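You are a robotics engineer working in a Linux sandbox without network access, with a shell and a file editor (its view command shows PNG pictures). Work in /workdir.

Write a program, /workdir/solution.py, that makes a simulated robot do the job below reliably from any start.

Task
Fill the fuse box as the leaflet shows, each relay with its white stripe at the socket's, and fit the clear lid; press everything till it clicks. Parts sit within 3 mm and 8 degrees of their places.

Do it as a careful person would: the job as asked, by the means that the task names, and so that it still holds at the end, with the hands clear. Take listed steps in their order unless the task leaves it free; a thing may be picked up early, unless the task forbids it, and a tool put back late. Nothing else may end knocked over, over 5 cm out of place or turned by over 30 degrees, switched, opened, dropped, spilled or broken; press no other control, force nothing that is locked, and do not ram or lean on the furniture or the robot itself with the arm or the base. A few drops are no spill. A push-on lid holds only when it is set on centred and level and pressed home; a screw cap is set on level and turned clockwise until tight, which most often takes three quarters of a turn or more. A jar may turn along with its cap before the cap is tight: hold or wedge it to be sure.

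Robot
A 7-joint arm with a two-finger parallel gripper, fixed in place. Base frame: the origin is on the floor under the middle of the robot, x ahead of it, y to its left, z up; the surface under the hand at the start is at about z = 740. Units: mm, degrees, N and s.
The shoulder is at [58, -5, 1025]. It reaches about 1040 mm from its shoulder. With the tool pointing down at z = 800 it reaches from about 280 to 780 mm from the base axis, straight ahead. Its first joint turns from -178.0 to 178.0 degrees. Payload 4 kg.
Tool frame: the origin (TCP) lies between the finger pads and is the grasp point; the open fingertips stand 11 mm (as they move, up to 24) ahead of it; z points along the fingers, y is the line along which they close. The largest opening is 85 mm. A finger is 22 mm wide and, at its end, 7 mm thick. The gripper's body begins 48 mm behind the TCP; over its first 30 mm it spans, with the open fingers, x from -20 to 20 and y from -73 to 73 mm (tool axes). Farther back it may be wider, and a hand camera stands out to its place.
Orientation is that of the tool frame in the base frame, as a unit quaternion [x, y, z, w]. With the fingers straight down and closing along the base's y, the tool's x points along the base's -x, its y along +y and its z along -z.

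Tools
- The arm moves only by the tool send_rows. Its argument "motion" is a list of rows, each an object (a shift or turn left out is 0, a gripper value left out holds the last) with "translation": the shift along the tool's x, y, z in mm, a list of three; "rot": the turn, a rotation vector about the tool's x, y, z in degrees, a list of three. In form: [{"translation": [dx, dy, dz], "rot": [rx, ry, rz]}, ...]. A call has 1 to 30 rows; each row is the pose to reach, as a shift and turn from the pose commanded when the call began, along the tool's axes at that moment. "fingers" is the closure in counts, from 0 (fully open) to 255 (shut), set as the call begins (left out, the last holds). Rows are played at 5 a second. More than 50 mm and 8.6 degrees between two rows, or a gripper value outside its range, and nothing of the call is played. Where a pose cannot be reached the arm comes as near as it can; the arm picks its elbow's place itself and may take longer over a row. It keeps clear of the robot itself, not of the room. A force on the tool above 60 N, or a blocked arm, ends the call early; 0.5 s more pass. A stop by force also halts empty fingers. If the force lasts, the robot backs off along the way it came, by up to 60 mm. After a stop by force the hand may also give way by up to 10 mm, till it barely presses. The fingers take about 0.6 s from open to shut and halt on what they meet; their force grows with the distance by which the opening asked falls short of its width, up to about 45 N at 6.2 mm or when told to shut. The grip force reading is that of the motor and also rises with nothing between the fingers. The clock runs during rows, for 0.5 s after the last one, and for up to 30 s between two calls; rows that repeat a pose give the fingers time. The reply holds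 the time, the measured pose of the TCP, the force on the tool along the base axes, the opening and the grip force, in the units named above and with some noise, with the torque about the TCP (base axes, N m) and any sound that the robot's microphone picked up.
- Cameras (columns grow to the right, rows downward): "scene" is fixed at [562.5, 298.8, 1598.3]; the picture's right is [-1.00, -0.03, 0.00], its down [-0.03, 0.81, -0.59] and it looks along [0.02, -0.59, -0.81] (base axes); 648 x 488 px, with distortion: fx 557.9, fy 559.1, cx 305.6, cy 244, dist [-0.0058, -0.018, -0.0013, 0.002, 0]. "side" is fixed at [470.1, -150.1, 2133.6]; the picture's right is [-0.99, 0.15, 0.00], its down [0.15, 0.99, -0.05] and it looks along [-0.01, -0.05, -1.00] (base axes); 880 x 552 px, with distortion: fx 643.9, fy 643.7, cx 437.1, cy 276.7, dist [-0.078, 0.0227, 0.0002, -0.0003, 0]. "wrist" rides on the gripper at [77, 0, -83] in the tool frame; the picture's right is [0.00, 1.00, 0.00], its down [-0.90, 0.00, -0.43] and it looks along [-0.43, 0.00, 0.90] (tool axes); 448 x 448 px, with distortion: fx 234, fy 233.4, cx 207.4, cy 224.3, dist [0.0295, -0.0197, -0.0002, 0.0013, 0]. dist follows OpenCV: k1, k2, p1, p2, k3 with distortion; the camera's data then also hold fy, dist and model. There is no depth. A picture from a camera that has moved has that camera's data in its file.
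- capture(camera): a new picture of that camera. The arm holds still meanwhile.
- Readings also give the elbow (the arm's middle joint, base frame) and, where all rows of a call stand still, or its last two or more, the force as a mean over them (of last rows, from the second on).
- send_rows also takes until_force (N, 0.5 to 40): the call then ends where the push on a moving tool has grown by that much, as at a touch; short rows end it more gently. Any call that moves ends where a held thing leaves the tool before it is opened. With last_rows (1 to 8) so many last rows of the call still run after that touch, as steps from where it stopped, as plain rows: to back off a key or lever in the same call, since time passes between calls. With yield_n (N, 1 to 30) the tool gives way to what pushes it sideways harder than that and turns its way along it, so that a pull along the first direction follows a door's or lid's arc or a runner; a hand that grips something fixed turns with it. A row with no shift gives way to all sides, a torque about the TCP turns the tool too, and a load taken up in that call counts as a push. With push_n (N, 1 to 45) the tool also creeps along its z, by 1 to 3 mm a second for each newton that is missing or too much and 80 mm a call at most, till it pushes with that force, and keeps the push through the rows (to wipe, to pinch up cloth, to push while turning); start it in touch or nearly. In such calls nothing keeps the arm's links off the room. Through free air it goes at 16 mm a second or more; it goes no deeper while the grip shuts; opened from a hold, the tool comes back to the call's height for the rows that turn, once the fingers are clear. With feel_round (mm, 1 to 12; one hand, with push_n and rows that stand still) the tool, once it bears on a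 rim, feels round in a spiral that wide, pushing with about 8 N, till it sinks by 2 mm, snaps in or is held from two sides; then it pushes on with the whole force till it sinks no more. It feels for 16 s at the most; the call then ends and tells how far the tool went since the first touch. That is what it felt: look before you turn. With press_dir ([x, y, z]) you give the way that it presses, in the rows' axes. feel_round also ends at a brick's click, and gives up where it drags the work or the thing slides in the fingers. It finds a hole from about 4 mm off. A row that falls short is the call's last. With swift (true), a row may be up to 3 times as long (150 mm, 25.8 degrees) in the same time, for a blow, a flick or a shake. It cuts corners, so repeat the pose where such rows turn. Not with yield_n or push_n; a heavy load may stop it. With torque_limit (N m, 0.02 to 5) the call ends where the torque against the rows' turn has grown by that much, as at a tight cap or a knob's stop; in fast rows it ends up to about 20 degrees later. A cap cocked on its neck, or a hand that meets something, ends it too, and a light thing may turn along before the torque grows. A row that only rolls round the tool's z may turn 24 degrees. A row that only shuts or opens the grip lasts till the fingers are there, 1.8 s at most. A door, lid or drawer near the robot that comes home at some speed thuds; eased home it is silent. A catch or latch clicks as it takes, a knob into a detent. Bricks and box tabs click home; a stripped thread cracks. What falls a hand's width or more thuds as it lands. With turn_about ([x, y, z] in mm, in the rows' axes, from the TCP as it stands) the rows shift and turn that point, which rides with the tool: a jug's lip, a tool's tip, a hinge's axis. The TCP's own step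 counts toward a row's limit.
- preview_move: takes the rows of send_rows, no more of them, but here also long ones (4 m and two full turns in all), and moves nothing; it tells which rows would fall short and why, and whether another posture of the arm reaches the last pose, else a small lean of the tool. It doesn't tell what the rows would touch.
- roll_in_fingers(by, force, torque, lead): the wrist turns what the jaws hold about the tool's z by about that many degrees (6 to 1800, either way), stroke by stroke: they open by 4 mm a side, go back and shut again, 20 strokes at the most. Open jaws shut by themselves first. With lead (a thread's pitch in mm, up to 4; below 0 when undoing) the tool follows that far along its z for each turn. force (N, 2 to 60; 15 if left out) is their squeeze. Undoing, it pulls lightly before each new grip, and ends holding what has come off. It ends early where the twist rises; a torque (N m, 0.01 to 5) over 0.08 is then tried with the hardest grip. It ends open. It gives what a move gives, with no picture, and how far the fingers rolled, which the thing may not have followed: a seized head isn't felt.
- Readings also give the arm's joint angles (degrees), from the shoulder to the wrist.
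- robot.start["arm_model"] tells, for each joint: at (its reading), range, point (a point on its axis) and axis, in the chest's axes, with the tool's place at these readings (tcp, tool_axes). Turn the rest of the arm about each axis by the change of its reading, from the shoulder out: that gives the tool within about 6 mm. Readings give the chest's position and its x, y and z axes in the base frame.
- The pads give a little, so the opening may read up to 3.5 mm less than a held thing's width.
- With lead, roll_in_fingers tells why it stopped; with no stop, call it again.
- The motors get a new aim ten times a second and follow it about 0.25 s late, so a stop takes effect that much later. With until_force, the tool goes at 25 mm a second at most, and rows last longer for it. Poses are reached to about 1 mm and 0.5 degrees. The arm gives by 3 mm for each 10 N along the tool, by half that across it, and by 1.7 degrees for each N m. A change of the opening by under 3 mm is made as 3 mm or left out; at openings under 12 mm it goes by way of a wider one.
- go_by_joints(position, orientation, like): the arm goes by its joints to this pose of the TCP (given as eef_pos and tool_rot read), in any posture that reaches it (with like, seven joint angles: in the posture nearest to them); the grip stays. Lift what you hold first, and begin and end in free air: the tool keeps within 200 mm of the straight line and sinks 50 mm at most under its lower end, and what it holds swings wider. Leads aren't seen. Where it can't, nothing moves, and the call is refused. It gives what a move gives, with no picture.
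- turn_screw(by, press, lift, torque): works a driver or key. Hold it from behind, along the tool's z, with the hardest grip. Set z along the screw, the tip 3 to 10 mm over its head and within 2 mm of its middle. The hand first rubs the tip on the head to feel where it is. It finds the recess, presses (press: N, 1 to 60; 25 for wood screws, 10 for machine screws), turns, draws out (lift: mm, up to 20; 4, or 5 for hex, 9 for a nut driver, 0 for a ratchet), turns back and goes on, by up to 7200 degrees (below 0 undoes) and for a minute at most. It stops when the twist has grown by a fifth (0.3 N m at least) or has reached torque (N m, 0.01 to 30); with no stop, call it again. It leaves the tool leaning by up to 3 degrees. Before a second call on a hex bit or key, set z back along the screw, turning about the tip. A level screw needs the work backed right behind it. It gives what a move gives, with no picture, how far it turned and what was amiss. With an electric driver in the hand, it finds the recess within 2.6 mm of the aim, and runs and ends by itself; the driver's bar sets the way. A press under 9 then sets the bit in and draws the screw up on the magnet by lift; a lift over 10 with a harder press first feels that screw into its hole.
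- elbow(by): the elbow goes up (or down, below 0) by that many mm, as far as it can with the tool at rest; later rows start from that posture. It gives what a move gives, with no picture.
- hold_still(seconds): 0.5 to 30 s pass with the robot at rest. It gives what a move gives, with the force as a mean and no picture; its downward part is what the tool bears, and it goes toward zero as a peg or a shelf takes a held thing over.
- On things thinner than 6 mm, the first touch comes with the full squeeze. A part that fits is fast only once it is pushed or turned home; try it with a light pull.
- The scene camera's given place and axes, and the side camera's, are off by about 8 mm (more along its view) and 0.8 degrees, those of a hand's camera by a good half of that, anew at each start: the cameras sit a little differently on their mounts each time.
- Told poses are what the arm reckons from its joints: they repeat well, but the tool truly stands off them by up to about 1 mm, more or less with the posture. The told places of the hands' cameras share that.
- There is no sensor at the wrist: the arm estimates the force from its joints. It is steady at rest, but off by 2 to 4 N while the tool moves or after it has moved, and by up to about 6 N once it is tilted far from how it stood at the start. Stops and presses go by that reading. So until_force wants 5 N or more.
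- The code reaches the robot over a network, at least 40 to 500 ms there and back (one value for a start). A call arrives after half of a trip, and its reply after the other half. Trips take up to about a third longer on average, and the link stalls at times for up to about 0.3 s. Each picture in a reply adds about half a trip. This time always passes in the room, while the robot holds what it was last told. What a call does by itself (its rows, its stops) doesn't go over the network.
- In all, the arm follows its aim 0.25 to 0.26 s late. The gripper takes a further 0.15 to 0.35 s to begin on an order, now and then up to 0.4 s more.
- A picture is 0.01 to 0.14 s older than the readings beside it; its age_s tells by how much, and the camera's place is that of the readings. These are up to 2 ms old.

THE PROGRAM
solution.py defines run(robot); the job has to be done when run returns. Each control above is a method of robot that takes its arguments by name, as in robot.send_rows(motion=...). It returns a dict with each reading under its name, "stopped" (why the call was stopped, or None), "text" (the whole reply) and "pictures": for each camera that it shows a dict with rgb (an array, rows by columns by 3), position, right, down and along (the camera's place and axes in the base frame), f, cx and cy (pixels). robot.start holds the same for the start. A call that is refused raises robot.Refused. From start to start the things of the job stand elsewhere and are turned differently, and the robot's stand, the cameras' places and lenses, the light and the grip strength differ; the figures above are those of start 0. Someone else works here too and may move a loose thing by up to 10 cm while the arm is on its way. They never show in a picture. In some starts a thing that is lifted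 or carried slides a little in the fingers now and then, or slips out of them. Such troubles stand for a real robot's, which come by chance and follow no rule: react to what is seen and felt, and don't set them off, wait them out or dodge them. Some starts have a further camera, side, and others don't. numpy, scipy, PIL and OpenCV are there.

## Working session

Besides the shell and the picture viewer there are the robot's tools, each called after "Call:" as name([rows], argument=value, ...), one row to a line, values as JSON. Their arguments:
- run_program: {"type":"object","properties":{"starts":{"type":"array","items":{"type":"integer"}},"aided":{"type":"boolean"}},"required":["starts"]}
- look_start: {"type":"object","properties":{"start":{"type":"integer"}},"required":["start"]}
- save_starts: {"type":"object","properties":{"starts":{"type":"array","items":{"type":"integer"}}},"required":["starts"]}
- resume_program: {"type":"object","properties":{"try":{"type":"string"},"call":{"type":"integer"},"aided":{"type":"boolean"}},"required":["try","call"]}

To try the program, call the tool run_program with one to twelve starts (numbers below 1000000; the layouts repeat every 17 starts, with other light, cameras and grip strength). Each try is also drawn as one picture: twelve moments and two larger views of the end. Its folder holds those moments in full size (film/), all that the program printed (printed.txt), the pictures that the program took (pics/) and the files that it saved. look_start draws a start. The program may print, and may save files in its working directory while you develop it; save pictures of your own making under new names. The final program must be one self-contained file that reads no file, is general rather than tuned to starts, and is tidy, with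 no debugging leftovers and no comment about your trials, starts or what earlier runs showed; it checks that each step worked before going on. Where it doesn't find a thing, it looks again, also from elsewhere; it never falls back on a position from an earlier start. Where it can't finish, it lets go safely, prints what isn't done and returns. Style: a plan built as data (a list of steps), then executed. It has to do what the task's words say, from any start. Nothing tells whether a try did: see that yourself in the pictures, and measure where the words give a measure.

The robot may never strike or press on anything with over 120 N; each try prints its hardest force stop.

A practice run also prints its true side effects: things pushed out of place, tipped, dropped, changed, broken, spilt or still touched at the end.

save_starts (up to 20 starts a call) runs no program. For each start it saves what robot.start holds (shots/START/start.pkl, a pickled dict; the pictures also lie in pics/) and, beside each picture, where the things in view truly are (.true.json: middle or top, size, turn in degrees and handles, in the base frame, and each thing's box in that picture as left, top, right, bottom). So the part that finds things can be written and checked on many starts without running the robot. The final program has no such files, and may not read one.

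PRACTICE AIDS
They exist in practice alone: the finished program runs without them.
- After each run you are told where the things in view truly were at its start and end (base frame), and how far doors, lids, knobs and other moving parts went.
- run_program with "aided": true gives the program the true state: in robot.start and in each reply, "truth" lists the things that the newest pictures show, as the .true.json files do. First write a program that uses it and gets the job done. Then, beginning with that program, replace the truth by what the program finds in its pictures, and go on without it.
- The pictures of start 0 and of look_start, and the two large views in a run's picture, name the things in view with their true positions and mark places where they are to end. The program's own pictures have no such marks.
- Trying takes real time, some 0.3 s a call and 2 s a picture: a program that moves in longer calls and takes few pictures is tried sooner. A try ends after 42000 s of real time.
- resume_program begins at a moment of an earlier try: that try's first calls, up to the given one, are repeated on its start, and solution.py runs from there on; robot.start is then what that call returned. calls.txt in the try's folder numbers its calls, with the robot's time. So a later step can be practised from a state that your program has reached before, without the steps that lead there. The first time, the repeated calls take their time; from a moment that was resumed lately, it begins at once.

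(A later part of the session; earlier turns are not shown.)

```bash
cd /workdir && cat src/c_pictures.py src/d_things.py
```

```text
# ---------------------------------------------------------------- pictures

# Each paint's tint, as log(red / green) and log(blue / green), less that of the board.
TINTS = {"red": (0.95, 0.03), "pink": (0.26, 0.29), "blue": (-0.56, 0.58), "green": (-0.85, -0.34),
         "yellow": (0.0, -1.0), "orange": (0.45, -0.65), "grey": (-0.10, 0.18), "brass": (0.08, -0.6)}


def sample(image, pixels):
    """Interpolated values of an image at pixels (..., 2)."""
    flat = pixels.reshape(-1, 2).astype(np.float32)
    padded = np.resize(flat, (len(flat) // 1024 + 1, 1024, 2))
    values = cv2.remap(image, padded, None, cv2.INTER_LINEAR, borderMode=cv2.BORDER_REPLICATE)
    return values.reshape(-1, *image.shape[2:])[:len(flat)].reshape(pixels.shape[:-1] + image.shape[2:])


def ramp(values, low, high):
    return np.clip((values - low) / (high - low), 0, 1)


def tint(rgb):
    logs = np.log(rgb + 8)
    return logs[..., ::2] - logs[..., 1:2]


class View:
    """One picture and the camera that took it."""

    def __init__(self, picture, board_tint=None):
        self.rgb = np.asarray(picture["rgb"], np.float32)
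        self.focal = np.array([picture["f"], picture.get("fy", picture["f"])])
        self.centre = np.array([picture["cx"], picture["cy"]])
        self.dist = np.array(picture.get("dist", np.zeros(5)), float)
        axes = np.column_stack([picture["right"], picture["down"], picture["along"]])
        self.pose = frame(Rotation.from_matrix(axes).as_matrix(), picture["position"])
        self.board_tint = board_tint
        self.clear = np.zeros(self.rgb.shape[:2], np.float32)
        self.clear[3:-3, 3:-3] = 1
        self.paints = {}

    @property
    def eye(self):
        return self.pose[:3, 3]

    def pixels(self, points):
        """Where points, given in the camera's frame, lie in the picture."""
        depth = np.maximum(points[..., 2], 1.0)
        x, y = np.clip(points[..., 0] / depth, -1.3, 1.3), np.clip(points[..., 1] / depth, -1.3, 1.3)
        k1, k2, p1, p2, k3 = self.dist
        r = x * x + y * y
        gain = 1 + r * (k1 + r * (k2 + r * k3))
        return np.stack([x * gain + 2 * p1 * x * y + p2 * (r + 2 * x * x),
                         y * gain + 2 * p2 * x * y + p1 * (r + 2 * y * y)], -1) * self.focal + self.centre

    def project(self, points):
        return self.pixels(apply(inverse(self.pose), points))

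    def on_level(self, pixels, height):
        """The points at that height that the pixels show."""
        ideal = cv2.undistortPoints((np.reshape(pixels, (-1, 1, 2)) - self.centre) / self.focal, np.eye(3), self.dist)
        rays = np.column_stack([ideal[:, 0], np.ones(len(ideal))]) @ self.pose[:3, :3].T
        return self.eye + rays * (height - self.eye[2]) / np.minimum(rays[:, 2:], -1e-3)

    def shows(self, points):
        return sample(self.clear, self.project(points)) > 0.99

    def cover(self, solids):
        """Marks the pixels that these cuboids take up as not to be used."""
        for corners in solids.at(inverse(self.pose)).corners():
            if corners[:, 2].max() > 0:
                outline = cv2.convexHull(np.round(self.pixels(corners)).astype(np.int32))
                cv2.fillConvexPoly(self.clear, outline, 0.0)

    def without(self, solids):
        view = copy.copy(self)
        view.clear = self.clear.copy()
        view.cover(solids)
        return view

    def relative_tint(self, rgb, colour):
        """As a complex number: 0 for the board's tint and 1 for that of the paint."""
        return (tint(rgb) - self.board_tint) @ (1, 1j) / complex(*TINTS[colour])

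    def paint(self, colour):
        """For each pixel, from 0 to 1, how much it looks like that paint."""
        if colour not in self.paints:
            ratio = self.relative_tint(cv2.GaussianBlur(self.rgb, (0, 0), 0.7), colour)
            likeness = ramp(ratio.real, 0.3, 0.6) * ramp(np.abs(np.angle(ratio, deg=True)), 28, 18)
            if colour == "grey":
                likeness *= ramp(ratio.real, 2.2, 1.8)
            self.paints[colour] = likeness.astype(np.float32)
        return self.paints[colour]

    def printed(self, colour):
        """The same for that paint together with the white labels and print on it."""
        if (colour, "printed") not in self.paints:
            either = np.maximum(self.paint(colour), self.paint("grey"))
            self.paints[colour, "printed"] = cv2.morphologyEx(either, cv2.MORPH_CLOSE, np.ones((5, 5), np.uint8))
        return self.paints[colour, "printed"]

    def find_edges(self, shape, seen, reach, colour=None, hiders=Solids()):
        """Looks across the edges of the shape, at the pose seen in the camera's frame, for the true ones.

        With a colour it looks only for the outline of that paint.
        """
        points, lines = apply(seen, shape.edge_points), shape.edge_lines @ seen[:3, :3].T
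        pixels = self.pixels(points)
        along = self.pixels(points + lines) - pixels
        solids = shape.solids.at(seen)
        usable = (sample(self.clear, pixels) > 0.99) & (np.hypot(*along.T) > 0.15)
        usable &= ~(solids.grown(-0.15) + hiders.at(seen)).hide(np.zeros(3), points)
        aside = unit(np.cross(lines, points)) * 0.3
        left, right = (solids.hide(np.zeros(3), 2 * (points + k * aside)) for k in (-1, 1))
        index = np.flatnonzero(usable & (left != right) if colour else usable)
        pixels, along = pixels[index], unit(along[index])
        across = along[:, ::-1] * (1, -1) * np.where(right[index], 1, -1)[:, None]
        steps = np.arange(-reach - 1, reach + 1.01, 0.25)
        line = pixels[:, None] + steps[:, None] * across[:, None]
        image = self.paint(colour) if colour else self.rgb
        profile = np.mean([sample(image, line + k * along[:, None]) for k in (-1.0, 0.0, 1.0)], 0)
        change = profile[:, 6:] - profile[:, :-6]
        slope = 150 * np.maximum(change, 0) if colour else np.linalg.norm(change, axis=-1)
        peak = (slope[:, 1:-1] >= slope[:, 2:]) & (slope[:, 1:-1] >= slope[:, :-2])
        merit = peak * slope[:, 1:-1] * np.exp(-(steps[4:-4] / reach) ** 2) * (sample(self.clear, line[:, 4:-4]) > 0.99)
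        row, best = np.arange(len(index)), merit.argmax(1)
        before, strength, after = (slope[row, best + k] for k in range(3))
        offset = steps[4:-4][best] + 0.125 * (after - before) / np.maximum(2 * strength - before - after, 1e-3)
        weight = (merit[row, best] > 0) * strength ** 2 / (strength ** 2 + 25 ** 2)
        return index, pixels + np.clip(offset, -reach, reach)[:, None] * across, across, weight


class Shape:
    """Cuboids and flat marks, with points along their edges."""

    def __init__(self, spans, marks=(), spacing=2.0):
        self.solids = Solids.spans(*spans)
        points, lines = [], []
        for span in np.array([*spans, *marks], float).reshape(-1, 3, 2):
            for axis, (low, high) in enumerate(span):
                count = round((high - low) / spacing)
                stations = [sorted({*limits}) for limits in span]
                stations[axis] = low + (np.arange(count) + 0.5) * (high - low) / max(count, 1)
                points += list(itertools.product(*stations))
                lines += [np.eye(3)[axis]] * (len(points) - len(lines))
        self.edge_points, self.edge_lines = np.array(points), np.array(lines)


def fit_edges(shape, views, relate, spread, passes, hiders=Solids()):
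    """Fits values x so that the shape, at the poses relate(x) in the cameras' frames, meets the pictures' edges.

    A pass is a reach in pixels and a colour or None. Returns x and the share of the edges that is borne out.
    """
    x, prior = np.zeros(len(spread)), np.diag(1 / np.square(spread))
    for reach, colour in passes:
        found = [view.find_edges(shape, seen, reach, colour, hiders) for view, seen in zip(views, relate(x))]
        weight = np.concatenate([match[3] for match in found])

        def misses(values):
            return np.concatenate([((view.pixels(apply(seen, shape.edge_points[index])) - pixels) * across).sum(1)
                                   for view, seen, (index, pixels, across, _) in zip(views, relate(values), found)])

        miss = misses(x)
        slopes = np.column_stack([(misses(x + 0.01 * step) - miss) / 0.01 for step in np.eye(len(x))])
        for _ in range(4):
            trust = weight / (1 + (miss / (0.3 * reach)) ** 2)
            step = np.linalg.solve(slopes.T * trust @ slopes + prior, slopes.T @ (trust * miss) + prior @ x)
            x, miss = x - step, miss - slopes @ step
    return x, (weight * np.exp(-miss ** 2)).sum() / max(len(weight), 20)


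# ---------------------------------------------------------------- the things of the job

# The box's frame lies under its middle on the board; x runs along the rows and y from the fuses to the relays.
RELAY_SOCKETS = [(x, 27) for x in (-57, -19, 19, 57)]
FUSE_SOCKETS = [(x, -26) for x in range(-66, 67, 22)]
BOX = Shape([(-102, 102, -64, 64, 0.5, 8), (-85, 85, -52, 52, 8, 25), (-81.5, 81.5, -48.5, 48.5, 25, 31)]
            + [(x - 17.1, x + 17.1, y - 17.1, y + 17.1, 31, 56) for x, y in RELAY_SOCKETS]
            + [(x - 9.8, x + 9.8, y - 8.8, y + 8.8, 31, 41.5) for x, y in FUSE_SOCKETS],
            marks=[mark for x, y in RELAY_SOCKETS for mark in (
                (x - 11.1, x + 11.1, y - 17.3, y - 15.3, 56, 56), (x - 11.1, x + 11.1, y - 17.3, y - 17.3, 46.5, 56))],
            spacing=3.0)
TABLE_LEVEL = 740.0
BOARD_THICKNESS = 9.0
BOARD = Solids.spans((-355, 355, -160, 130, -100, 0))
GROUND = BOARD + Solids.spans((-900, 900, -450, 400, -100, -BOARD_THICKNESS))
LEAFLET = Solids.spans((-240, 220, 148, 400, 0, 100), (-240, 220, 190, 400, 0, 200), (-240, 220, 240, 400, 0, 270))
FENCE = Solids.spans((-900, 900, 340, 500, 0, 900), (590, 900, -900, 900, 0, 900))
WORK_AREA = np.array([(-520, -330), (520, 145)])

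QUARTER_TURNS = [frame(matrix.round()) for matrix in Rotation.create_group("O").as_matrix()]


def face_points(xs, ys, zs):
    return np.array(list(itertools.product(xs, ys, zs)), float)


def facing(view, pose, points, normal):
    """How squarely the view sees these points of a face of the part; 0 for those that are hidden."""
    cosine = unit(apply(inverse(pose), view.eye) - points.mean(0)) @ normal
    return max(cosine - 0.12, 0) * view.shows(apply(pose, points))


def fuse_marks(colour, views, pose):
    """How well the pictures show the label on the end where this pose has it, and none on the other."""
    if colour == "grey":
        return pose[2, 2]
    score, dividing = 0.0, 0.62 if colour == "pink" else 0.32
    for view, side in itertools.product(views, (-1, 1)):
        label = face_points((-3, 0, 3), (-2.5, 0, 2.5), [12 * side])
        depth = view.relative_tint(sample(view.rgb, view.project(apply(pose, label))).mean(0), colour).real
        score += side * facing(view, pose, label, side * Z).mean() * np.clip((dividing - depth) / 0.25, -1, 1)
    return score


def relay_marks(colour, views, pose):
    """How well the pictures show the stripe and the pins where this pose has them."""
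    along = range(-8, 9, 4)
    faces = ((Z, face_points(along, [-11.4], [12.5]), face_points(range(-11, 12, 2), range(-11, 12, 2), [12.5])),
             (-Y, face_points(along, [-14], [9.5]), face_points(range(-11, 12, 2), [-14], range(-10, 11, 2))))
    pins = np.array([(x, y, z) for x, y in ((-8.5, 0), (8.5, 0), (0, 8.5), (0, -8)) for z in (-15, -18, -21)], float)
    score = 0.0
    for view in views:
        for normal, stripe, face in faces:
            light, usual = (np.log(sample(view.rgb, view.project(apply(pose, points))).min(-1) + 8)
                            for points in (stripe, face))
            white = ramp(light - np.median(usual), 0.1, 0.4)
            score += (facing(view, pose, stripe, normal) * (white - 0.3)).mean()
        pixels = view.project(apply(pose, pins))
        shown = ~RELAY.solids.hide(apply(inverse(pose), view.eye), pins) * sample(view.clear, pixels)
        own = sample(view.paint(colour), pixels)
        if pose[2, 2] < -0.7:
            score += 2 * (shown * (0.7 - own)).mean()
        else:
            own *= colour != "grey"
            score += 2 * (shown * (sample(view.paint("brass"), pixels) * (1 - own) - 0.2 - 0.3 * own)).mean()
    return score


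class Kind(Shape):
    """A kind of loose part. Its frame lies in the middle of its body, the first cuboid, with z to its top.

    It is home with its frame at the height seat, way_in below the socket's rim, at any of the given turns about z.
    A grip is a cuboid, the axis across which it is taken and an extra cost. read_marks tells its sides apart.
    """

    def __init__(self, name, spans, seat, way_in, turns, grips, spacing, marks=(), pins=(), read_marks=None):
        super().__init__(spans, marks, spacing)
        self.name, self.seat, self.way_in, self.turns, self.grips = name, seat, way_in, turns, grips
        self.read_marks = read_marks
        self.plain = Shape(spans, spacing=spacing)
        self.whole = Solids.spans(*spans, *pins)
        self.half = self.solids.halves[0]
        points, normals, areas = [], [], []
        for axis, side in itertools.product(range(3), (-1, 1)):
            counts = np.maximum(np.round(self.half / spacing), 1).astype(int)
            stations = [(np.arange(n) + 0.5) / n * 2 * h - h for n, h in zip(counts, self.half)]
            stations[axis] = [side * self.half[axis]]
            face = list(face_points(*stations))
            points += face
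            normals += [side * np.eye(3)[axis]] * len(face)
            areas += [4 * self.half.prod() / self.half[axis] / len(face)] * len(face)
        self.skin, self.normals, self.areas = np.array(points), np.array(normals), np.array(areas)


FUSE_BODY = (-7, 7, -6, 6, -12, 12)
RELAY_BODY = (-14, 14, -14, 14, -12.5, 12.5)
LID_HANDLE = (-23, 23, -7, 7, 24.2, 39.8)
FUSE = Kind("fuse", [FUSE_BODY], seat=44.0, way_in=10.0, turns=(0, 180), spacing=1.6,
            grips=[(FUSE_BODY, axis, 0) for axis in range(3)],
            marks=[(-5.75, 5.75, -4.85, 4.85, 12, 12)], read_marks=fuse_marks)
RELAY = Kind("relay", [RELAY_BODY], seat=56.3, way_in=12.0, turns=(0,), spacing=2.4,
             grips=[(RELAY_BODY, 0, 0), (RELAY_BODY, 1, 0), ((-10, 10, -10, 10, -23.5, 12.5), 2, 8)],
             marks=[(-11, 11, -14, -8.8, 12.5, 12.5), (-11, 11, -14, -14, 6.3, 12.5)],
             pins=[(-9.5, 9.5, -11.5, 9.5, -23.5, -12.5)], read_marks=relay_marks)
LID = Kind("lid", [(-85, 85, -52, 52, -24.2, 24.2), LID_HANDLE], seat=50.0, way_in=6.0, turns=(0, 180), spacing=6.0,
           grips=[(LID_HANDLE, 1, 0), (LID_HANDLE, 0, 1)])
KINDS = {"red": [FUSE], "pink": [FUSE], "green": [FUSE], "yellow": [FUSE], "blue": [RELAY, FUSE],
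         "orange": [RELAY], "grey": [LID, RELAY, FUSE]}


@dataclass(eq=False)
class Part:
    kind: Kind
    colour: str
    pose: np.ndarray
    fitted: bool = False

    def __str__(self):
        return "lid" if self.kind is LID else f"{self.colour} {self.kind.name}"

    @property
    def place(self):
        return self.pose[:3, 3]

    @property
    def solids(self):
        return self.kind.whole.at(self.pose)


def solids_of(parts):
    return sum((part.solids for part in parts), Solids())


def coverage(kind, colour, views, poses):
    """For each pose, how many pixels under the part show its paint less those that do not, and how many could.

    Faces that look sideways take on the table's tint, so there a missing paint counts for little.
    """
    poses = np.reshape(poses, (-1, 4, 4))
    strict = 0.15 + 0.85 * ramp(poses[:, 2, :3] @ kind.normals.T, 0.2, 0.7)
    score, most = np.zeros(len(poses)), np.zeros(len(poses))
    for view in views:
        seen = inverse(view.pose) @ poses
        points = kind.skin @ seen[:, :3, :3].transpose(0, 2, 1) + seen[:, None, :3, 3]
        square = -(kind.normals @ seen[:, :3, :3].transpose(0, 2, 1) * points).sum(-1)
        pixels = view.pixels(points)
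        area = np.maximum(square, 0) * kind.areas * view.focal.prod() / np.maximum(points[..., 2], 30) ** 3
        area *= sample(view.clear, pixels)
        painted, printed = sample(view.paint(colour), pixels), sample(view.printed(colour), pixels)
        score += (area * (0.3 * painted + 0.7 * printed - strict * (1 - printed))).sum(1)
        most += (area * np.maximum(strict, printed)).sum(1)
    return score, np.maximum(most, 1)


def likeness(part, views):
    """From -1 to 1: how much the pictures look like the part at its pose; 0 where they do not show the place."""
    score, most = coverage(part.kind, part.colour, views, part.pose)
    return score[0] / (most[0] + 20)


def search(kind, colour, views, poses, spread):
    """Improves the poses by trial, in ever finer steps; returns the few best."""
    chance, poses = np.random.default_rng(0), np.array(poses)
    for scale in 0.75 ** np.arange(9):
        steps = chance.normal(size=(len(poses), max(400 // len(poses), 6), 6)) * spread * scale
        steps[:, 0] = 0
        steps = nudge(steps)
        tries = steps @ poses[:, None]
        tries[..., :3, 3] = poses[:, None, :3, 3] + steps[..., :3, 3]
        scores = coverage(kind, colour, views, tries)[0].reshape(len(poses), -1)
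        order = np.argsort(-scores.max(1))[:max(len(poses) * 2 // 3, 6)]
        poses = tries[order, scores.argmax(1)[order]]
    return poses


def sharpen(shape, views, pose, spread=(3, 3, 3, 8, 8, 8), reaches=(3, 2, 1.5), axes=np.eye(4), hiders=Solids()):
    """Moves and turns the shape, along the given axes, until its edges meet those in the pictures."""
    centre = frame(axes[:3, :3], pose[:3, 3])
    attitude = inverse(centre) @ pose
    x, support = fit_edges(shape, views, lambda x: [inverse(v.pose) @ centre @ nudge(x) @ attitude for v in views],
                           spread, [(reach, None) for reach in reaches], hiders.at(inverse(pose)))
    return centre @ nudge(x) @ attitude, support


def fit_part(kind, views, pose, ground):
    """The better of a free fit and one that rests flat on the ground, with its support."""
    free, support = sharpen(kind, views, pose)
    gap = kind.whole.gap(ground, free)[0]
    fits = [(free, support - 0.05 - 0.2 * ramp(gap, 2, 8) - 0.6 * ramp(-gap, 2, 10))]
    axis = pose[:3, np.abs(pose[2, :3]).argmax()]
    axis = axis * np.sign(axis[2])
    flat = swung(pose, axis, Z)
    level = flat[2, 3] + 100 - ground.depths(flat[:3, 3] + 100 * Z, -Z[None]).min()
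    drop = kind.whole.at(flat).corners()[..., 2].min() - level
    if angle(axis, Z) < 20 and abs(drop) < 8:
        fits.append(sharpen(kind, views, raised(flat, -drop), (3, 3, 0.1, 0.01, 0.01, 6), (4, 3, 2, 1.5)))
    return max(fits, key=lambda fit: fit[1])


def lookalikes(kind, colour, views, pose):
    """The ways to turn the part that leave its outline nearly the same; of those that only the marks tell, the best."""
    groups = {}
    for quarter in QUARTER_TURNS:
        sizes = np.abs(quarter[:3, :3]) @ kind.half
        if np.abs(sizes - kind.half).max() <= 2:
            groups.setdefault((*sizes, *quarter[:3, 2]), []).append(pose @ quarter)
    return [max(group, key=lambda option: kind.read_marks(colour, views, option)) for group in groups.values()]


def locate(kind, colour, views, place, ground):
    """Finds a part near the place; returns it and the share of its edges that is borne out."""
    if kind is LID:
        starts = [frame(None, place) @ turn(Z, yaw) for yaw in range(0, 180, 10)]
        fits = [sharpen(kind, views, pose, (8, 8, 5, 3, 3, 5), (7, 5, 3, 2))
                for pose in search(kind, colour, views, starts, (15, 15, 5, 1, 1, 6))]
        pose, support = fit_part(kind, views, max(fits, key=lambda fit: fit[1])[0], ground)
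        return Part(kind, colour, pose), support
    starts = [frame(None, place) @ turn(Z, yaw) @ attitude
              for attitude in (np.eye(4), turn(X, 90), turn(Y, 90)) for yaw in range(0, 180, 15)]
    fits = [sharpen(kind.plain, views, pose, reaches=(reach, 3, 2, 1.5))
            for pose, reach in zip(search(kind, colour, views, starts, (5, 5, 5, 10, 10, 12)), (3, 7) * 3)]
    rough = max(fits, key=lambda fit: fit[1])[0]
    fits = [fit_part(kind, views, pose, ground) for pose in lookalikes(kind, colour, views, rough)]
    global OPT; OPT=sorted([(kind.read_marks(colour, views, fit[0]) + 5 * fit[1],fit[0]) for fit in fits],key=lambda o:-o[0])
    pose, support = max(fits, key=lambda fit: kind.read_marks(colour, views, fit[0]) + 5 * fit[1])
    return Part(kind, colour, pose), support
```

```bash
cd /workdir && cat src/e_bench.py
```

```text
# ---------------------------------------------------------------- looking over the bench

def box_guesses(view, level, robot_place):
    """Where the picture shows a dark oblong like the box on lighter, warmer ground: (merit, frame), best first."""
    cell = 4.0
    xs, ys = np.meshgrid(np.arange(-300, 1000, cell), np.arange(-950, 950, cell))
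    points = np.dstack([xs, ys, np.full_like(xs, level + 20)])
    logs = np.log(sample(cv2.GaussianBlur(view.rgb, (0, 0), 1.0), view.project(points)) + 20)
    light = 2 * logs[..., 0] - logs[..., 2]
    shown = view.shows(points).astype(np.float32)
    around = np.dstack(np.meshgrid(*[np.arange(-45, 46) * cell] * 2))

    def statistics(region):
        kernel = (region / region.sum()).astype(np.float32)
        share, first, second = (cv2.filter2D(shown * light ** k, -1, kernel, borderType=cv2.BORDER_CONSTANT)
                                for k in range(3))
        mean = first / np.maximum(share, 0.01)
        return share, mean, np.sqrt(np.maximum(second / np.maximum(share, 0.01) - mean ** 2, 0))

    merit, yaws = np.zeros_like(xs), np.zeros_like(xs)
    for yaw in range(0, 180, 5):
        sizes = np.abs(around @ turn(Z, yaw)[:2, :2])
        inner = statistics((sizes < (98, 60)).all(-1))
        ring = statistics((sizes < (135, 97)).all(-1) & ~(sizes < (108, 70)).all(-1))
        score = (ring[1] - inner[1] - ring[2] - 0.5 * inner[2]) * ramp(np.minimum(inner[0], ring[0]), 0.5, 0.9)
        merit, yaws = np.maximum(merit, score), np.where(score > merit, yaw, yaws)
    guesses = []
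    while len(guesses) < 2 and merit.max() > 0.15:
        best = np.unravel_index(merit.argmax(), merit.shape)
        box = frame(None, (xs[best], ys[best], level)) @ turn(Z, yaws[best])
        guesses.append((merit[best], box if apply(inverse(box), robot_place)[1] < 0 else box @ turn(Z, 180)))
        merit[np.hypot(xs - xs[best], ys - ys[best]) < 150] = 0
    return guesses


def largest_patch(views, colour, box):
    """The largest patch of that paint within the work area, as (area, place, view, pixel mask), or None."""
    best = None
    for view in views:
        count, labels, stats, centres = cv2.connectedComponentsWithStats(
            (view.paint(colour) * view.clear > 0.5).astype(np.uint8))
        if count < 2:
            continue
        places = view.on_level(centres[1:], box[2, 3] + 10)
        rays = places - view.eye
        areas = stats[1:, cv2.CC_STAT_AREA] * (rays @ view.pose[:3, 2]) ** 3 / np.linalg.norm(rays, axis=1)
        local = apply(inverse(box), places)[:, :2]
        inside = ((local > WORK_AREA[0]) & (local < WORK_AREA[1])).all(1) & (np.hypot(*rays.T[:2]) < -1.5 * rays[:, 2])
        areas *= inside / view.focal.prod()
        index = areas.argmax()
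        if areas[index] > (best[0] if best else 90):
            best = areas[index], places[index], view, labels == index + 1
    return best


def camera_stances():
    """Camera attitudes about a point at the origin, each with the direction from the point to the camera."""
    attitudes, directions = [], []
    for azimuth, elevation in itertools.product(range(0, 360, 20), (50, 64, 80)):
        aim = turn(Z, azimuth) @ turn(Y, -90 - elevation)
        for roll, pitch, pan in itertools.product(range(0, 360, 30), (0, -18), (-18, 0, 18)):
            attitudes.append(aim @ turn(Z, roll) @ turn(X, pitch) @ turn(Y, pan))
            directions.append(-aim[:3, 2])
    return np.array(attitudes), np.array(directions)


class Bench:
    """What the cameras tell: where the box and the parts are, and what the hand must keep clear of."""

    # A look: x and y of the aim in the box's frame, the hand's spin and tilt, and the camera's distance.
    FIRST_LOOK = (0, 0, 0, 35, 430)
    BOX_LOOKS = [(0, 0, 0, 25, 200), (0, -20, -80, 0, 200), (0, -10, -50, 25, 200),
                 (0, -10, 50, 25, 200), (0, -20, 80, 0, 200)]
    SURVEYS = [[(x, y, 0, 25, 270) for y, way in ((-190, 1), (-20, -1)) for x in range(-340, 341, 170)[::way]],
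               [(x, y, spin, 15, 230) for y, way, spin in ((-230, 1, 40), (-90, -1, -40), (50, 1, 0))
                for x in range(-420, 421, 140)[::way]]]

    def __init__(self, robot, arm):
        self.robot, self.arm = robot, arm
        self.stances = camera_stances()
        self.mount, self.camera_offsets, self.board_tint = CAMERA, [], None
        self.box, self.parts, self.clutter, self.surveyed = None, [], Solids(), False

    def obstacles(self, but=None):
        if self.box is None:
            return Solids.spans((-1500, 1500, -1500, 1500, 0, TABLE_LEVEL + 270))
        fixed = GROUND + LEAFLET + FENCE + BOX.solids
        if not self.surveyed:
            fixed += Solids.spans((-900, 900, -450, 400, 0, 70))
        others = [part for part in self.parts if part is not but]
        return (fixed.at(self.box) + self.clutter + solids_of(part for part in others if part.fitted)
                + solids_of(part for part in others if not part.fitted).grown(0.7))

    def look(self, pose=None):
        """A picture from the wrist, with the hand masked out; if a pose is given, from there."""
        if pose is not None:
            self.arm.travel(pose, self.obstacles())
        view = View(self.robot.capture(camera="wrist")["pictures"]["wrist"], self.board_tint)
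        self.camera_offsets.append(view.eye - (self.arm.pose @ CAMERA)[:3, 3])
        tool = frame(None, -np.median(self.camera_offsets, 0)) @ view.pose @ inverse(CAMERA)
        view.pose = tool @ self.mount
        view.cover((pads(self.arm.opening).grown(0.5) + knuckles(self.arm.opening) + PALM).at(tool))
        return view

    def overlook(self, box, looks):
        """The pictures from those of the looks that the arm can take."""
        self.arm.grip(FULL_OPENING)
        views = []
        for x, y, spin, tilt, distance in looks:
            aim = frame(None, apply(box, (x, y, 30)))
            outward = heading(aim[:3, 3] - self.arm.kinematics.shoulder)
            poses = np.array([aim @ frame((turn(Z, outward + spin + 180) @ DOWN @ turn(Y, tilt + more) @ self.mount)[:3, :3])
                              @ shift(z=-distance) @ inverse(self.mount) for more in (0, 10, -10, 20, -20, 30)])
            good = (self.arm.kinematics.ease(poses) < 5) & (hand(FULL_OPENING).gap(self.obstacles(), poses) > 15)
            if good.any():
                views.append(self.look(poses[good.argmax()]))
        return views

    # ---- the box

    def box_candidates(self):
        """Rough frames that may be the box's: from the start's pictures, then from looks around."""
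        shoulder, level = self.arm.kinematics.shoulder, TABLE_LEVEL + BOARD_THICKNESS
        views = [View(picture).without(hand(FULL_OPENING).at(self.arm.pose))
                 for name, picture in self.robot.start["pictures"].items() if name != "wrist"]
        guesses = [guess for view in views + [self.look()] for guess in box_guesses(view, level, shoulder)]
        yield from (box for _, box in sorted(guesses, key=lambda guess: -guess[0])[:2])
        for azimuth in (0, -35, -70, 35, 70):
            ahead = frame(None, (*shoulder[:2], level)) @ turn(Z, azimuth) @ shift(x=580)
            for view in self.overlook(ahead, [self.FIRST_LOOK]):
                yield from (box for _, box in box_guesses(view, level, shoulder)[:1])

    def fit_box(self, views, passes, mount_spread):
        """Corrects the box's frame and the camera's mount, and the views with it; returns the edges' support."""
        def relate(x):
            return [inverse(view.pose @ nudge(x[4:])) @ self.box @ nudge((*x[:3], 0, 0, x[3])) for view in views]

        x, support = fit_edges(BOX, views, relate, np.r_[10, 10, 10, 3, np.multiply((5, 5, 8, 1, 1, 1), mount_spread)],
                               passes, solids_of(part for part in self.parts if part.fitted).at(inverse(self.box)))
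        self.box, self.mount = self.box @ nudge((*x[:3], 0, 0, x[3])), self.mount @ nudge(x[4:])
        for view in views:
            view.pose = view.pose @ nudge(x[4:])
        return support

    def measure_box(self, rough):
        """Looks at a rough frame from many sides; returns the pictures if it is the box, else None."""
        self.box = None
        views = self.overlook(rough, [self.FIRST_LOOK])
        near = [box for view in views for _, box in box_guesses(view, rough[2, 3], self.arm.kinematics.shoulder)
                if apart(box, rough)[0] < 130]
        if not near:
            return None
        self.box = near[0]
        views += self.overlook(self.box, [(0, -30, 0, 20, 300)])
        around = apply(self.box, face_points(range(-100, 101, 10), (-115, -95, 85, 105), [0]))
        self.board_tint = np.median(tint(sample(views[-1].rgb, views[-1].project(around))), 0)
        for view in views:
            view.board_tint = self.board_tint
        outline = [(reach, "grey") for reach in (16, 10, 5, 3)]
        self.fit_box(views, outline, 0.01)
        views += self.overlook(self.box, self.BOX_LOOKS)
        support = self.fit_box(views, outline, 1.0) and self.fit_box(views, [(2.5, None), (2, None)], 0.5)
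        return views if len(views) > 3 and support > 0.25 else None

    def find_box(self):
        for rough in self.box_candidates():
            views = self.measure_box(rough)
            if views:
                views += self.overlook(self.box, self.SURVEYS[0])
                self.fit_box(views, [(reach, None) for reach in (2.5, 2, 1.5, 1.5)], 0.5)
                self.discover(views)
                self.surveyed = True
                return
            self.box, self.mount = None, CAMERA
        raise Trouble("the fuse box is nowhere to be seen")

    # ---- the parts

    def unhidden(self, views, place, colour, but=None):
        """The views that show the place, without the known things that stand before it or look alike."""
        def in_the_way(view):
            distance = np.linalg.norm(place - view.eye)
            return solids_of(part for part in self.parts if part is not but and (
                part.colour == colour or np.linalg.norm(part.place - view.eye) < distance)).grown(1.0)

        box = BOX.solids.at(self.box)
        around = place + 5 * CORNERS
        showing = []
        for view in views:
            if not box.hide(view.eye, around).all() and angle(view.eye - place, Z) < 75:
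                view = view.without(in_the_way(view))
                if view.shows(around).mean() > 0.3:
                    showing.append(view)
        return sorted(showing, key=lambda view: np.linalg.norm(place - view.eye))[:4]

    def identify(self, kinds, colour, views, place):
        """The part of one of these kinds that the views show near the place, or None."""
        found = []
        for kind in kinds if views else ():
            part, support = locate(kind, colour, views, place, GROUND.at(self.box))
            if likeness(part, views) > 0.45 and support > 0.15:
                found.append((coverage(kind, colour, views, part.pose)[0][0], part))
        return max(found, key=lambda entry: entry[0])[1] if found else None

    def discover(self, views):
        """Forgets loose parts that the views show to be gone, and takes in what they show that is not known."""
        for part in [part for part in self.parts if not part.fitted]:
            showing = self.unhidden(views, part.place, part.colour, part)
            if len(showing) > 1 and likeness(part, showing) < 0.25:
                self.parts.remove(part)
        known = solids_of(self.parts).grown(4) + self.clutter + LEAFLET.at(self.box)
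        unknown = [view.without(known) for view in views]
        for colour, kinds in KINDS.items():
            if colour == "grey":
                unknown = [view.without(BOX.solids.grown(3).at(self.box)) for view in unknown]
            while patch := largest_patch(unknown, colour, self.box):
                area, place, source, mask = patch
                source.clear[mask] = 0
                fitting = [kind for kind in kinds if 0.2 < area / (4 * kind.half[0] * kind.half[2]) < 4.5]
                part = self.identify(fitting, colour, self.unhidden(views, place, colour), place)
                if part:
                    self.parts.append(part)
                    blot = part.solids.grown(4)
                elif area > 4000 and colour != "grey":
                    blot = self.add_clutter(source, mask)
                else:
                    blot = Solids([frame(None, place)], [(8, 8, 8)])
                for view in unknown:
                    view.cover(blot)

    def add_clutter(self, view, mask):
        """Takes a big patch for a foreign thing, to be kept clear of."""
        outline = np.argwhere(mask)[::7, ::-1].astype(float)
        local = apply(inverse(self.box), view.on_level(outline, self.box[2, 3] + 20))
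        (x0, y0, _), (x1, y1, _) = local.min(0), local.max(0)
        solid = Solids.spans((x0, x1, y0, y1, -BOARD_THICKNESS, 110)).at(self.box)
        self.clutter += solid
        return solid

    def survey(self, looks):
        self.discover(self.overlook(self.box, looks))

    def loose(self, kind, colour):
        """The loose parts of that sort; if none is known, it looks for one, ever more closely."""
        for looks in self.SURVEYS + [None]:
            parts = [part for part in self.parts if part.kind is kind and part.colour == colour and not part.fitted]
            if parts:
                return parts
            if looks:
                self.survey(looks)
        raise Trouble("it is nowhere to be seen")

    def close_views(self, part):
        """Pictures of the part from three sides; of one that lies, two face its ends."""
        attitudes, directions = self.stances
        cameras = attitudes.copy()
        cameras[:, :3, 3] = part.place + directions * (230 if part.kind is LID else 155)
        tools = cameras @ inverse(self.mount)
        joints, strain = self.arm.kinematics.strain(tools)
        good = np.flatnonzero(strain.min(1) < 6)
        obstacles = self.obstacles(but=part)
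        good = good[hand(FULL_OPENING).gap(obstacles + part.solids, tools[good], 25) > 20]
        hidden = np.mean([(obstacles.depths(corner, directions[good]).min(1) < 230)
                          for corner in part.solids[0].grown(-2).corners()[0]], 0)
        if abs(part.pose[2, 2]) < 0.7:
            azimuths = heading(part.pose[:3, 2]) + np.array([0, 90, 180])
            azimuths[1] += 180 * (turn(Z, azimuths[1])[:3, 0] @ (part.place - self.arm.kinematics.shoulder) > 0)
        else:
            azimuths = heading(part.place - self.arm.kinematics.shoulder) + np.array([70, 180, 290])
        self.arm.grip(FULL_OPENING)
        views, unused = [], np.ones(len(good), bool)
        for azimuth in azimuths:
            wanted = (turn(Z, azimuth) @ turn(Y, -50))[:3, 0]
            cost = (0.4 * strain[good] + np.abs(joints[good] - self.arm.joints).max(-1) / 90).min(1)
            cost += np.degrees(np.arccos(np.clip(directions[good] @ wanted, -1, 1))) / 12 + 8 * hidden
            if unused.any():
                best = good[np.where(unused, cost, np.inf).argmin()]
                views.append(self.look(tools[best]))
                unused &= directions[good] @ directions[best] < 0.92
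        return views

    def inspect(self, part):
        """Measures the part and its neighbours from close by."""
        views = self.close_views(part)
        neighbours = [other for other in self.parts if other is not part and not other.fitted
                      and other.kind is not LID and np.linalg.norm(other.place - part.place) < 55]
        for thing in neighbours + [part]:
            showing = self.unhidden(views, thing.place, thing.colour, thing)
            found = self.identify([thing.kind], thing.colour, showing, thing.place) if len(showing) > 1 else None
            if found and min(likeness(found, [view]) for view in showing) > 0.2:
                thing.pose = found.pose
            elif thing is part:
                self.parts.remove(part)
        self.discover(views)
        if part not in self.parts:
            raise Trouble("it is not where it was")

    def confirm(self, part):
        """Checks by one more picture that the part is still at its place, and refines that."""
        views = self.unhidden([self.look()], part.place, part.colour, part)
        if views:
            pose, support = sharpen(part.kind, views, part.pose, (0.7, 0.7, 0.3, 0.01, 0.01, 1))
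            if likeness(part, views) < 0.3 or support < 0.15 or apart(pose, part.pose)[0] > 2.5:
                raise Trouble("it has been moved")
            part.pose = pose

    def box_in(self, view):
        """The box's frame as this picture has it, which cancels the arm's error in this posture."""
        fitted = solids_of(part for part in self.parts if part.fitted)
        box, support = sharpen(BOX, [view.without(fitted.grown(1))], self.box, (0.6, 0.6, 0.3, 0.01, 0.01, 0.1), (2, 1.5, 1.5))
        return box
```

```bash
cd /workdir && cat src/f_planner.py src/g_job.py
```

```text
# ---------------------------------------------------------------- choosing grasps

LIFT = 60.0


class Grasps:
    """The ways to grip a cuboid of a part across one axis: tool poses in the part's frame, by attitude and offset."""

    def __init__(self, span, axis, extra_cost):
        cuboid = Solids.spans(span)
        centre, half = cuboid.frames[0, :3, 3], cuboid.halves[0]
        self.width = 2 * half[axis]
        face = face_points(*[[0] if a == axis else np.arange(0.25 - half[a], half[a], 0.5) for a in range(3)])
        sides, depths = (grid.ravel() for grid in np.meshgrid(np.arange(-8, 8.1, 2), np.arange(7, 22.1, 1)))
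        poses, costs = [], []
        for closing, degrees in itertools.product((np.eye(3)[axis], -np.eye(3)[axis]), range(0, 360, 5)):
            z = turn(closing, degrees)[:3, (axis + 1) % 3]
            x = np.cross(closing, z)
            tips = (face @ z).min() + depths
            area = ((np.abs(face @ x - sides[:, None]) < FINGER_HALF_WIDTH) & (face @ z < tips[:, None])).sum(1) / 4
            tools = np.tile(frame(np.column_stack([x, closing, z])), (len(sides), 1, 1))
            tools[:, :3, 3] = centre + np.outer(sides, x) + np.outer(tips - tip_depth(self.width), z)
            poses.append(tools)
            costs.append(np.where(area > 50, 300 / np.maximum(area, 1) + 0.02 * np.abs(sides), np.inf))
        self.poses, self.costs = np.array(poses), np.array(costs) + extra_cost

    def tilts(self, pose):
        """For each attitude, how far the tool is off pointing down while the part has this pose."""
        return np.degrees(np.arccos(np.clip(-self.poses[:, 0, :3, 2] @ pose[2, :3], -1, 1)))


@dataclass
class Move:
    """Grip a part with the tool at grasp, in the part's frame, and take it to the goal."""
    cost: float
    grasp: np.ndarray
    width: float
    opening_before: float
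    opening_after: float
    goal: np.ndarray


def finger_costs(tools, width, obstacles, plays):
    """For each tool pose, the cost of the tight room for the fingers and the opening that does best there."""
    costs = []
    for play in plays:
        gap = pads(width + play, width).gap(obstacles, tools, 3).reshape(tools.shape[:-2])
        costs.append(np.where(gap > 0.9, 0.5 * (3 - gap) ** 2 + 0.1 * (plays[0] - play), np.inf))
    return np.min(costs, 0), width + np.array(plays)[np.argmin(costs, 0)]


class Planner:
    """Finds the next move for a part: into its socket if it can, else to where it is easier to take."""

    UPRIGHT = [np.eye(4)]
    LYING = [turn(axis, degrees) for axis in (X, Y) for degrees in (90, -90)]

    def __init__(self, bench):
        self.bench, self.kinematics = bench, bench.arm.kinematics
        self.grasps = {kind: [Grasps(*grip) for grip in kind.grips] for kind in (FUSE, RELAY, LID)}

    def hand_costs(self, tools, opening, obstacles):
        """For each tool pose, the cost of the arm's strain and of the tight room for the rest of the hand."""
        flat = tools.reshape(-1, 4, 4)
        cost = self.kinematics.ease(flat, raised(flat, LIFT))
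        reached = np.isfinite(cost)
        gap = (knuckles(opening) + HAND_BODY).gap(obstacles, flat[reached], 16)
        cost[reached] += np.where(gap > 4, ((16 - gap) / 7) ** 2, np.inf)
        return cost.reshape(tools.shape[:-2])

    def best_move(self, part, goals, goal_costs, most_tilt):
        """The best move to one of the goals, which all leave the fingers the same room; or None."""
        obstacles = self.bench.obstacles(but=part)
        around = obstacles + part.kind.solids[:-1].at(part.pose)
        moves = []
        for grasps in self.grasps[part.kind] if len(goals) else ():
            before, after = grasps.tilts(part.pose), grasps.tilts(goals[0])
            rows = np.flatnonzero((before < 62) & (after < most_tilt))
            if not len(rows):
                continue
            poses, width = grasps.poses[rows], grasps.width
            taking, opening_before = finger_costs(part.pose @ poses, width, around, (18, 11, 6))
            leaving, opening_after = finger_costs(goals[0] @ poses, width, obstacles, (10, 4))
            cost = grasps.costs[rows] + taking + leaving
            best = np.arange(len(rows)), cost.argmin(1)
            cost = cost[best] + 2 * before[rows] / 62 + 2.5 * after[rows] / most_tilt
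            cost += self.hand_costs(part.pose @ poses[best], width + 18, around)
            for row in np.argsort(cost)[:min(np.isfinite(cost).sum(), 30)]:
                chosen = row, best[1][row]
                total = cost[row] + goal_costs + self.hand_costs(goals @ poses[chosen], opening_after[chosen], obstacles)
                moves.append(Move(total.min(), poses[chosen], width, opening_before[chosen], opening_after[chosen],
                                  goals[total.argmin()]))
        return cheapest(moves)

    def free_spots(self, part, attitude):
        """Poses on the board, well clear of everything, for the part in that attitude; and their costs."""
        box, shoulder = self.bench.box, self.kinematics.shoulder
        resting = raised(attitude, -part.kind.whole.at(attitude).corners()[..., 2].min())
        spots = np.array([shift(x, y) @ turn(Z, yaw) @ resting for x in range(-300, 301, 50)
                          for y in (-125, -90, -30, 30) for yaw in range(0, 360, 30)])
        corners = part.kind.whole.corners().reshape(-1, 3) @ spots[:, :3, :3].transpose(0, 2, 1) + spots[:, None, :3, 3]
        on_board = (np.abs(corners - BOARD.frames[0, :3, 3]) < BOARD.halves[0] - 12)[..., :2].all((1, 2))
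        spots = box @ spots[on_board]
        gap = part.kind.whole.gap(self.bench.obstacles(but=part)[len(GROUND):], spots, 50)
        places = spots[:, :3, 3]
        cost = (((50 - gap) / 20) ** 2 + np.linalg.norm(places - part.place, axis=1) / 200
                + np.linalg.norm(places - box[:3, 3], axis=1) / 200
                + np.maximum(np.hypot(*(places - shoulder).T[:2]) - 600, 0) / 30
                + (spots[:, :3, 2] * unit((places - shoulder) * (1, 1, 0))).sum(1))
        order = [index for index in np.argsort(cost) if gap[index] > 12][:72]
        return spots[order], cost[order]

    def into_socket(self, part, socket):
        if part.pose[2, 2] < 0.85:
            return None
        return cheapest(self.best_move(part, np.array([socket @ turn(Z, degrees)]), 0.0, 27)
                        for degrees in part.kind.turns)

    def aside(self, part):
        """Stands the part up on a free spot or, failing that, lays it there with its top towards the robot."""
        for attitudes in (self.UPRIGHT, self.LYING)[:1 if part.kind is LID else 2]:
            move = cheapest(self.best_move(part, *self.free_spots(part, attitude), 62) for attitude in attitudes)
            if move:
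                return move
        return None

    def spot_for_held(self, part, in_hand, opening):
        """A free spot for a part that is in the hand already, or None."""
        obstacles = self.bench.obstacles(but=part)
        for attitude in self.UPRIGHT + self.LYING * (part.kind is not LID):
            spots, cost = self.free_spots(part, attitude)
            tools = spots @ inverse(in_hand)
            cost += self.hand_costs(tools, opening, obstacles)
            cost[pads(opening).gap(obstacles, tools, 3) < 0] = np.inf
            if np.isfinite(cost).any():
                return spots[cost.argmin()]
        return None


def cheapest(moves):
    return min((move for move in moves if move and np.isfinite(move.cost)), key=lambda move: move.cost, default=None)


# ---------------------------------------------------------------- the job

@dataclass(frozen=True)
class Step:
    kind: Kind
    colour: str
    socket: tuple
    title: str


PLAN = [
    Step(RELAY, "grey", RELAY_SOCKETS[0], "grey relay into LAMP"),
    Step(RELAY, "blue", RELAY_SOCKETS[1], "blue relay into FAN"),
    Step(RELAY, "grey", RELAY_SOCKETS[2], "grey relay into HORN"),
    Step(RELAY, "orange", RELAY_SOCKETS[3], "orange relay into A/C"),
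    Step(FUSE, "yellow", FUSE_SOCKETS[0], "yellow 60 A fuse"),
    Step(FUSE, "red", FUSE_SOCKETS[1], "red 50 A fuse"),
    Step(FUSE, "green", FUSE_SOCKETS[2], "first green 40 A fuse"),
    Step(FUSE, "pink", FUSE_SOCKETS[3], "first pink 30 A fuse"),
    Step(FUSE, "green", FUSE_SOCKETS[4], "second green 40 A fuse"),
    Step(FUSE, "blue", FUSE_SOCKETS[5], "blue 20 A fuse"),
    Step(FUSE, "pink", FUSE_SOCKETS[6], "second pink 30 A fuse"),
    Step(LID, "grey", (0, 0), "clear lid"),
]
MOVES_PER_STEP = 12


@dataclass
class Hold:
    """A part in the fingers, and its pose in the tool's frame."""
    part: Part
    in_hand: np.ndarray
    width: float

    @property
    def load(self):
        return self.part.kind.whole.at(self.in_hand)

    def tool_for(self, pose):
        return pose @ inverse(self.in_hand)


class Job:
    def __init__(self, robot):
        self.arm = Arm(robot)
        self.bench = Bench(robot, self.arm)
        self.planner = Planner(self.bench)
        self.hold = None

    def socket(self, step, box=None):
        return (self.bench.box if box is None else box) @ shift(*step.socket, step.kind.seat)

    def holding(self):
        return self.hold is not None and -3.5 < self.arm.opening - self.hold.width < 3

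    def rise(self):
        """Goes straight up, as far as the arm reaches, until the hand and its load are in free air."""
        moving = hand(self.arm.opening) + (self.hold.load if self.holding() else Solids())
        obstacles = self.bench.obstacles(but=self.hold and self.hold.part)
        poses = np.array([raised(self.arm.pose, lift) for lift in range(0, 101, 10)])
        free = moving.gap(obstacles, poses) > 25
        reached = self.arm.kinematics.joints(poses)[1].max(1) > 2
        poses = poses[reached & (np.cumsum(free) <= 1)]
        if len(poses) > 1:
            self.arm.move(poses[-1])

    # ---- taking and leaving

    def pick(self, part, move):
        arm = self.arm
        tool = part.pose @ move.grasp
        arm.travel(raised(tool, LIFT), self.bench.obstacles(), then=[tool])
        arm.grip(move.opening_before)
        self.bench.confirm(part)
        tool = part.pose @ move.grasp
        arm.move(raised(tool, 24))
        arm.settle(raised(tool, 24), 0.5)
        if not arm.lower(tool, 3.0):
            arm.settle(tool, 0.5)
        elif apart(arm.pose, tool)[0] > 3:
            raise Trouble("the fingers met something")
        arm.grip(0)
        if abs(arm.opening - move.width) > 1.3:
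            arm.grip(move.opening_before)
            raise Trouble("the fingers did not close on it as expected")
        miss = inverse(tool) @ arm.pose
        grasp = move.grasp @ nudge(np.r_[miss[:3, 3], rotation_vector(miss)] * (1, 0, 1, 0, 1, 0))
        self.hold = Hold(part, inverse(grasp), move.width)
        arm.move(raised(arm.pose, LIFT))

    def carry(self, goal, height):
        """Takes the held part to that height over the goal, and looks at how it sits in the fingers there."""
        hold = self.hold
        tool = hold.tool_for(goal)
        self.arm.travel(raised(tool, LIFT), self.bench.obstacles(but=hold.part), hold.load, then=[tool])
        self.arm.move(raised(tool, height))
        if not self.holding():
            raise Trouble("it slipped out of the fingers")
        view = self.bench.look()
        tool = view.pose @ inverse(self.bench.mount)
        pose, support = sharpen(hold.part.kind, [view], tool @ hold.in_hand, (0.7, 0.1, 0.5, 0.1, 1.0, 0.1), axes=tool)
        hold.in_hand = inverse(tool) @ pose
        return view.without(hold.load.grown(2).at(tool))

    def release(self, opening):
        self.hold.part.pose = self.arm.pose @ self.hold.in_hand
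        self.arm.grip(opening)
        self.hold = None
        self.arm.move(raised(self.arm.pose, LIFT))

    def put_down(self, goal, opening):
        self.carry(goal, 40)
        tool = self.hold.tool_for(goal)
        self.arm.move(raised(tool, 6))
        if not self.arm.lower(raised(tool, -8), 0.8):
            raise Trouble("the board was not felt under it")
        self.release(opening)

    # ---- fitting

    def press_home(self, socket):
        """Sets the held part into the socket and presses; returns whether it clicked, or None if it did not go in."""
        arm, kind = self.arm, self.hold.part.kind
        tool, clicks = self.hold.tool_for(socket), arm.clicks

        def sunk():
            return kind.way_in - (arm.pose[2, 3] - tool[2, 3])

        arm.move(raised(tool, kind.way_in + 4))
        arm.settle(raised(tool, kind.way_in + 4), 0.3)
        arm.lower(raised(tool, -3), 1.0)
        if sunk() < 2:
            arm.push(12, rows=3, feel_round=4)
        for force in (15, 25, 35, 45):
            if arm.clicks > clicks:
                break
            if force > 15 and sunk() < 2.5:
                return None
            arm.push(force)
        arm.follow([arm.pose], rest=0)
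        return arm.clicks > clicks

    def insert(self, step, move):
        part = self.hold.part
        turned = inverse(self.socket(step)) @ move.goal
        for _ in range(3):
            view = self.carry(move.goal, step.kind.way_in + 22)
            socket = self.socket(step, self.bench.box_in(view)) @ turned
            clicked = self.press_home(socket)
            if clicked is not None:
                break
            self.arm.move(raised(self.arm.pose, LIFT - step.kind.way_in))
        else:
            raise Trouble("it does not go into its socket")
        self.release(move.opening_after)
        if not clicked:
            raise Trouble("it did not click")
        part.pose, part.fitted = move.goal, True

    def advance(self, step, attempt):
        """Moves a part for this step once; returns whether the step is done."""
        shoulder = self.arm.kinematics.shoulder
        parts = sorted(self.bench.loose(step.kind, step.colour),
                       key=lambda part: np.linalg.norm(part.place - shoulder) - 200 * part.pose[2, 2])
        part = parts[attempt % len(parts)]
        self.bench.inspect(part)
        move = self.planner.into_socket(part, self.socket(step))
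        if move:
            self.pick(part, move)
            self.insert(step, move)
            return True
        move = self.planner.aside(part)
        if not move:
            raise Trouble("there is no way to grip it")
        self.pick(part, move)
        self.put_down(move.goal, move.opening_after)
        return False

    def recover(self):
        """Gets the hand empty and into free air."""
        self.rise()
        if self.holding():
            opening = self.hold.width + 10
            spot = self.planner.spot_for_held(self.hold.part, self.hold.in_hand, opening)
            if spot is not None:
                self.put_down(spot, opening)
        elif self.hold:
            self.bench.parts.remove(self.hold.part)
            self.hold = None

    def do(self, step):
        troubles = 0
        for _ in range(MOVES_PER_STEP):
            try:
                if self.advance(step, troubles // 3):
                    return
            except Trouble as trouble:
                print(f"{step.title}: {trouble}")
                troubles += 1
                self.recover()
        raise Trouble("too many tries")


def run(robot):
    job = Job(robot)
    left = list(PLAN)
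    try:
        job.bench.find_box()
        while left:
            job.do(left[0])
            print(f"done: {left.pop(0).title}")
    except Trouble as trouble:
        print(f"stopped: {trouble}; not done: {', '.join(step.title for step in left)}")
```

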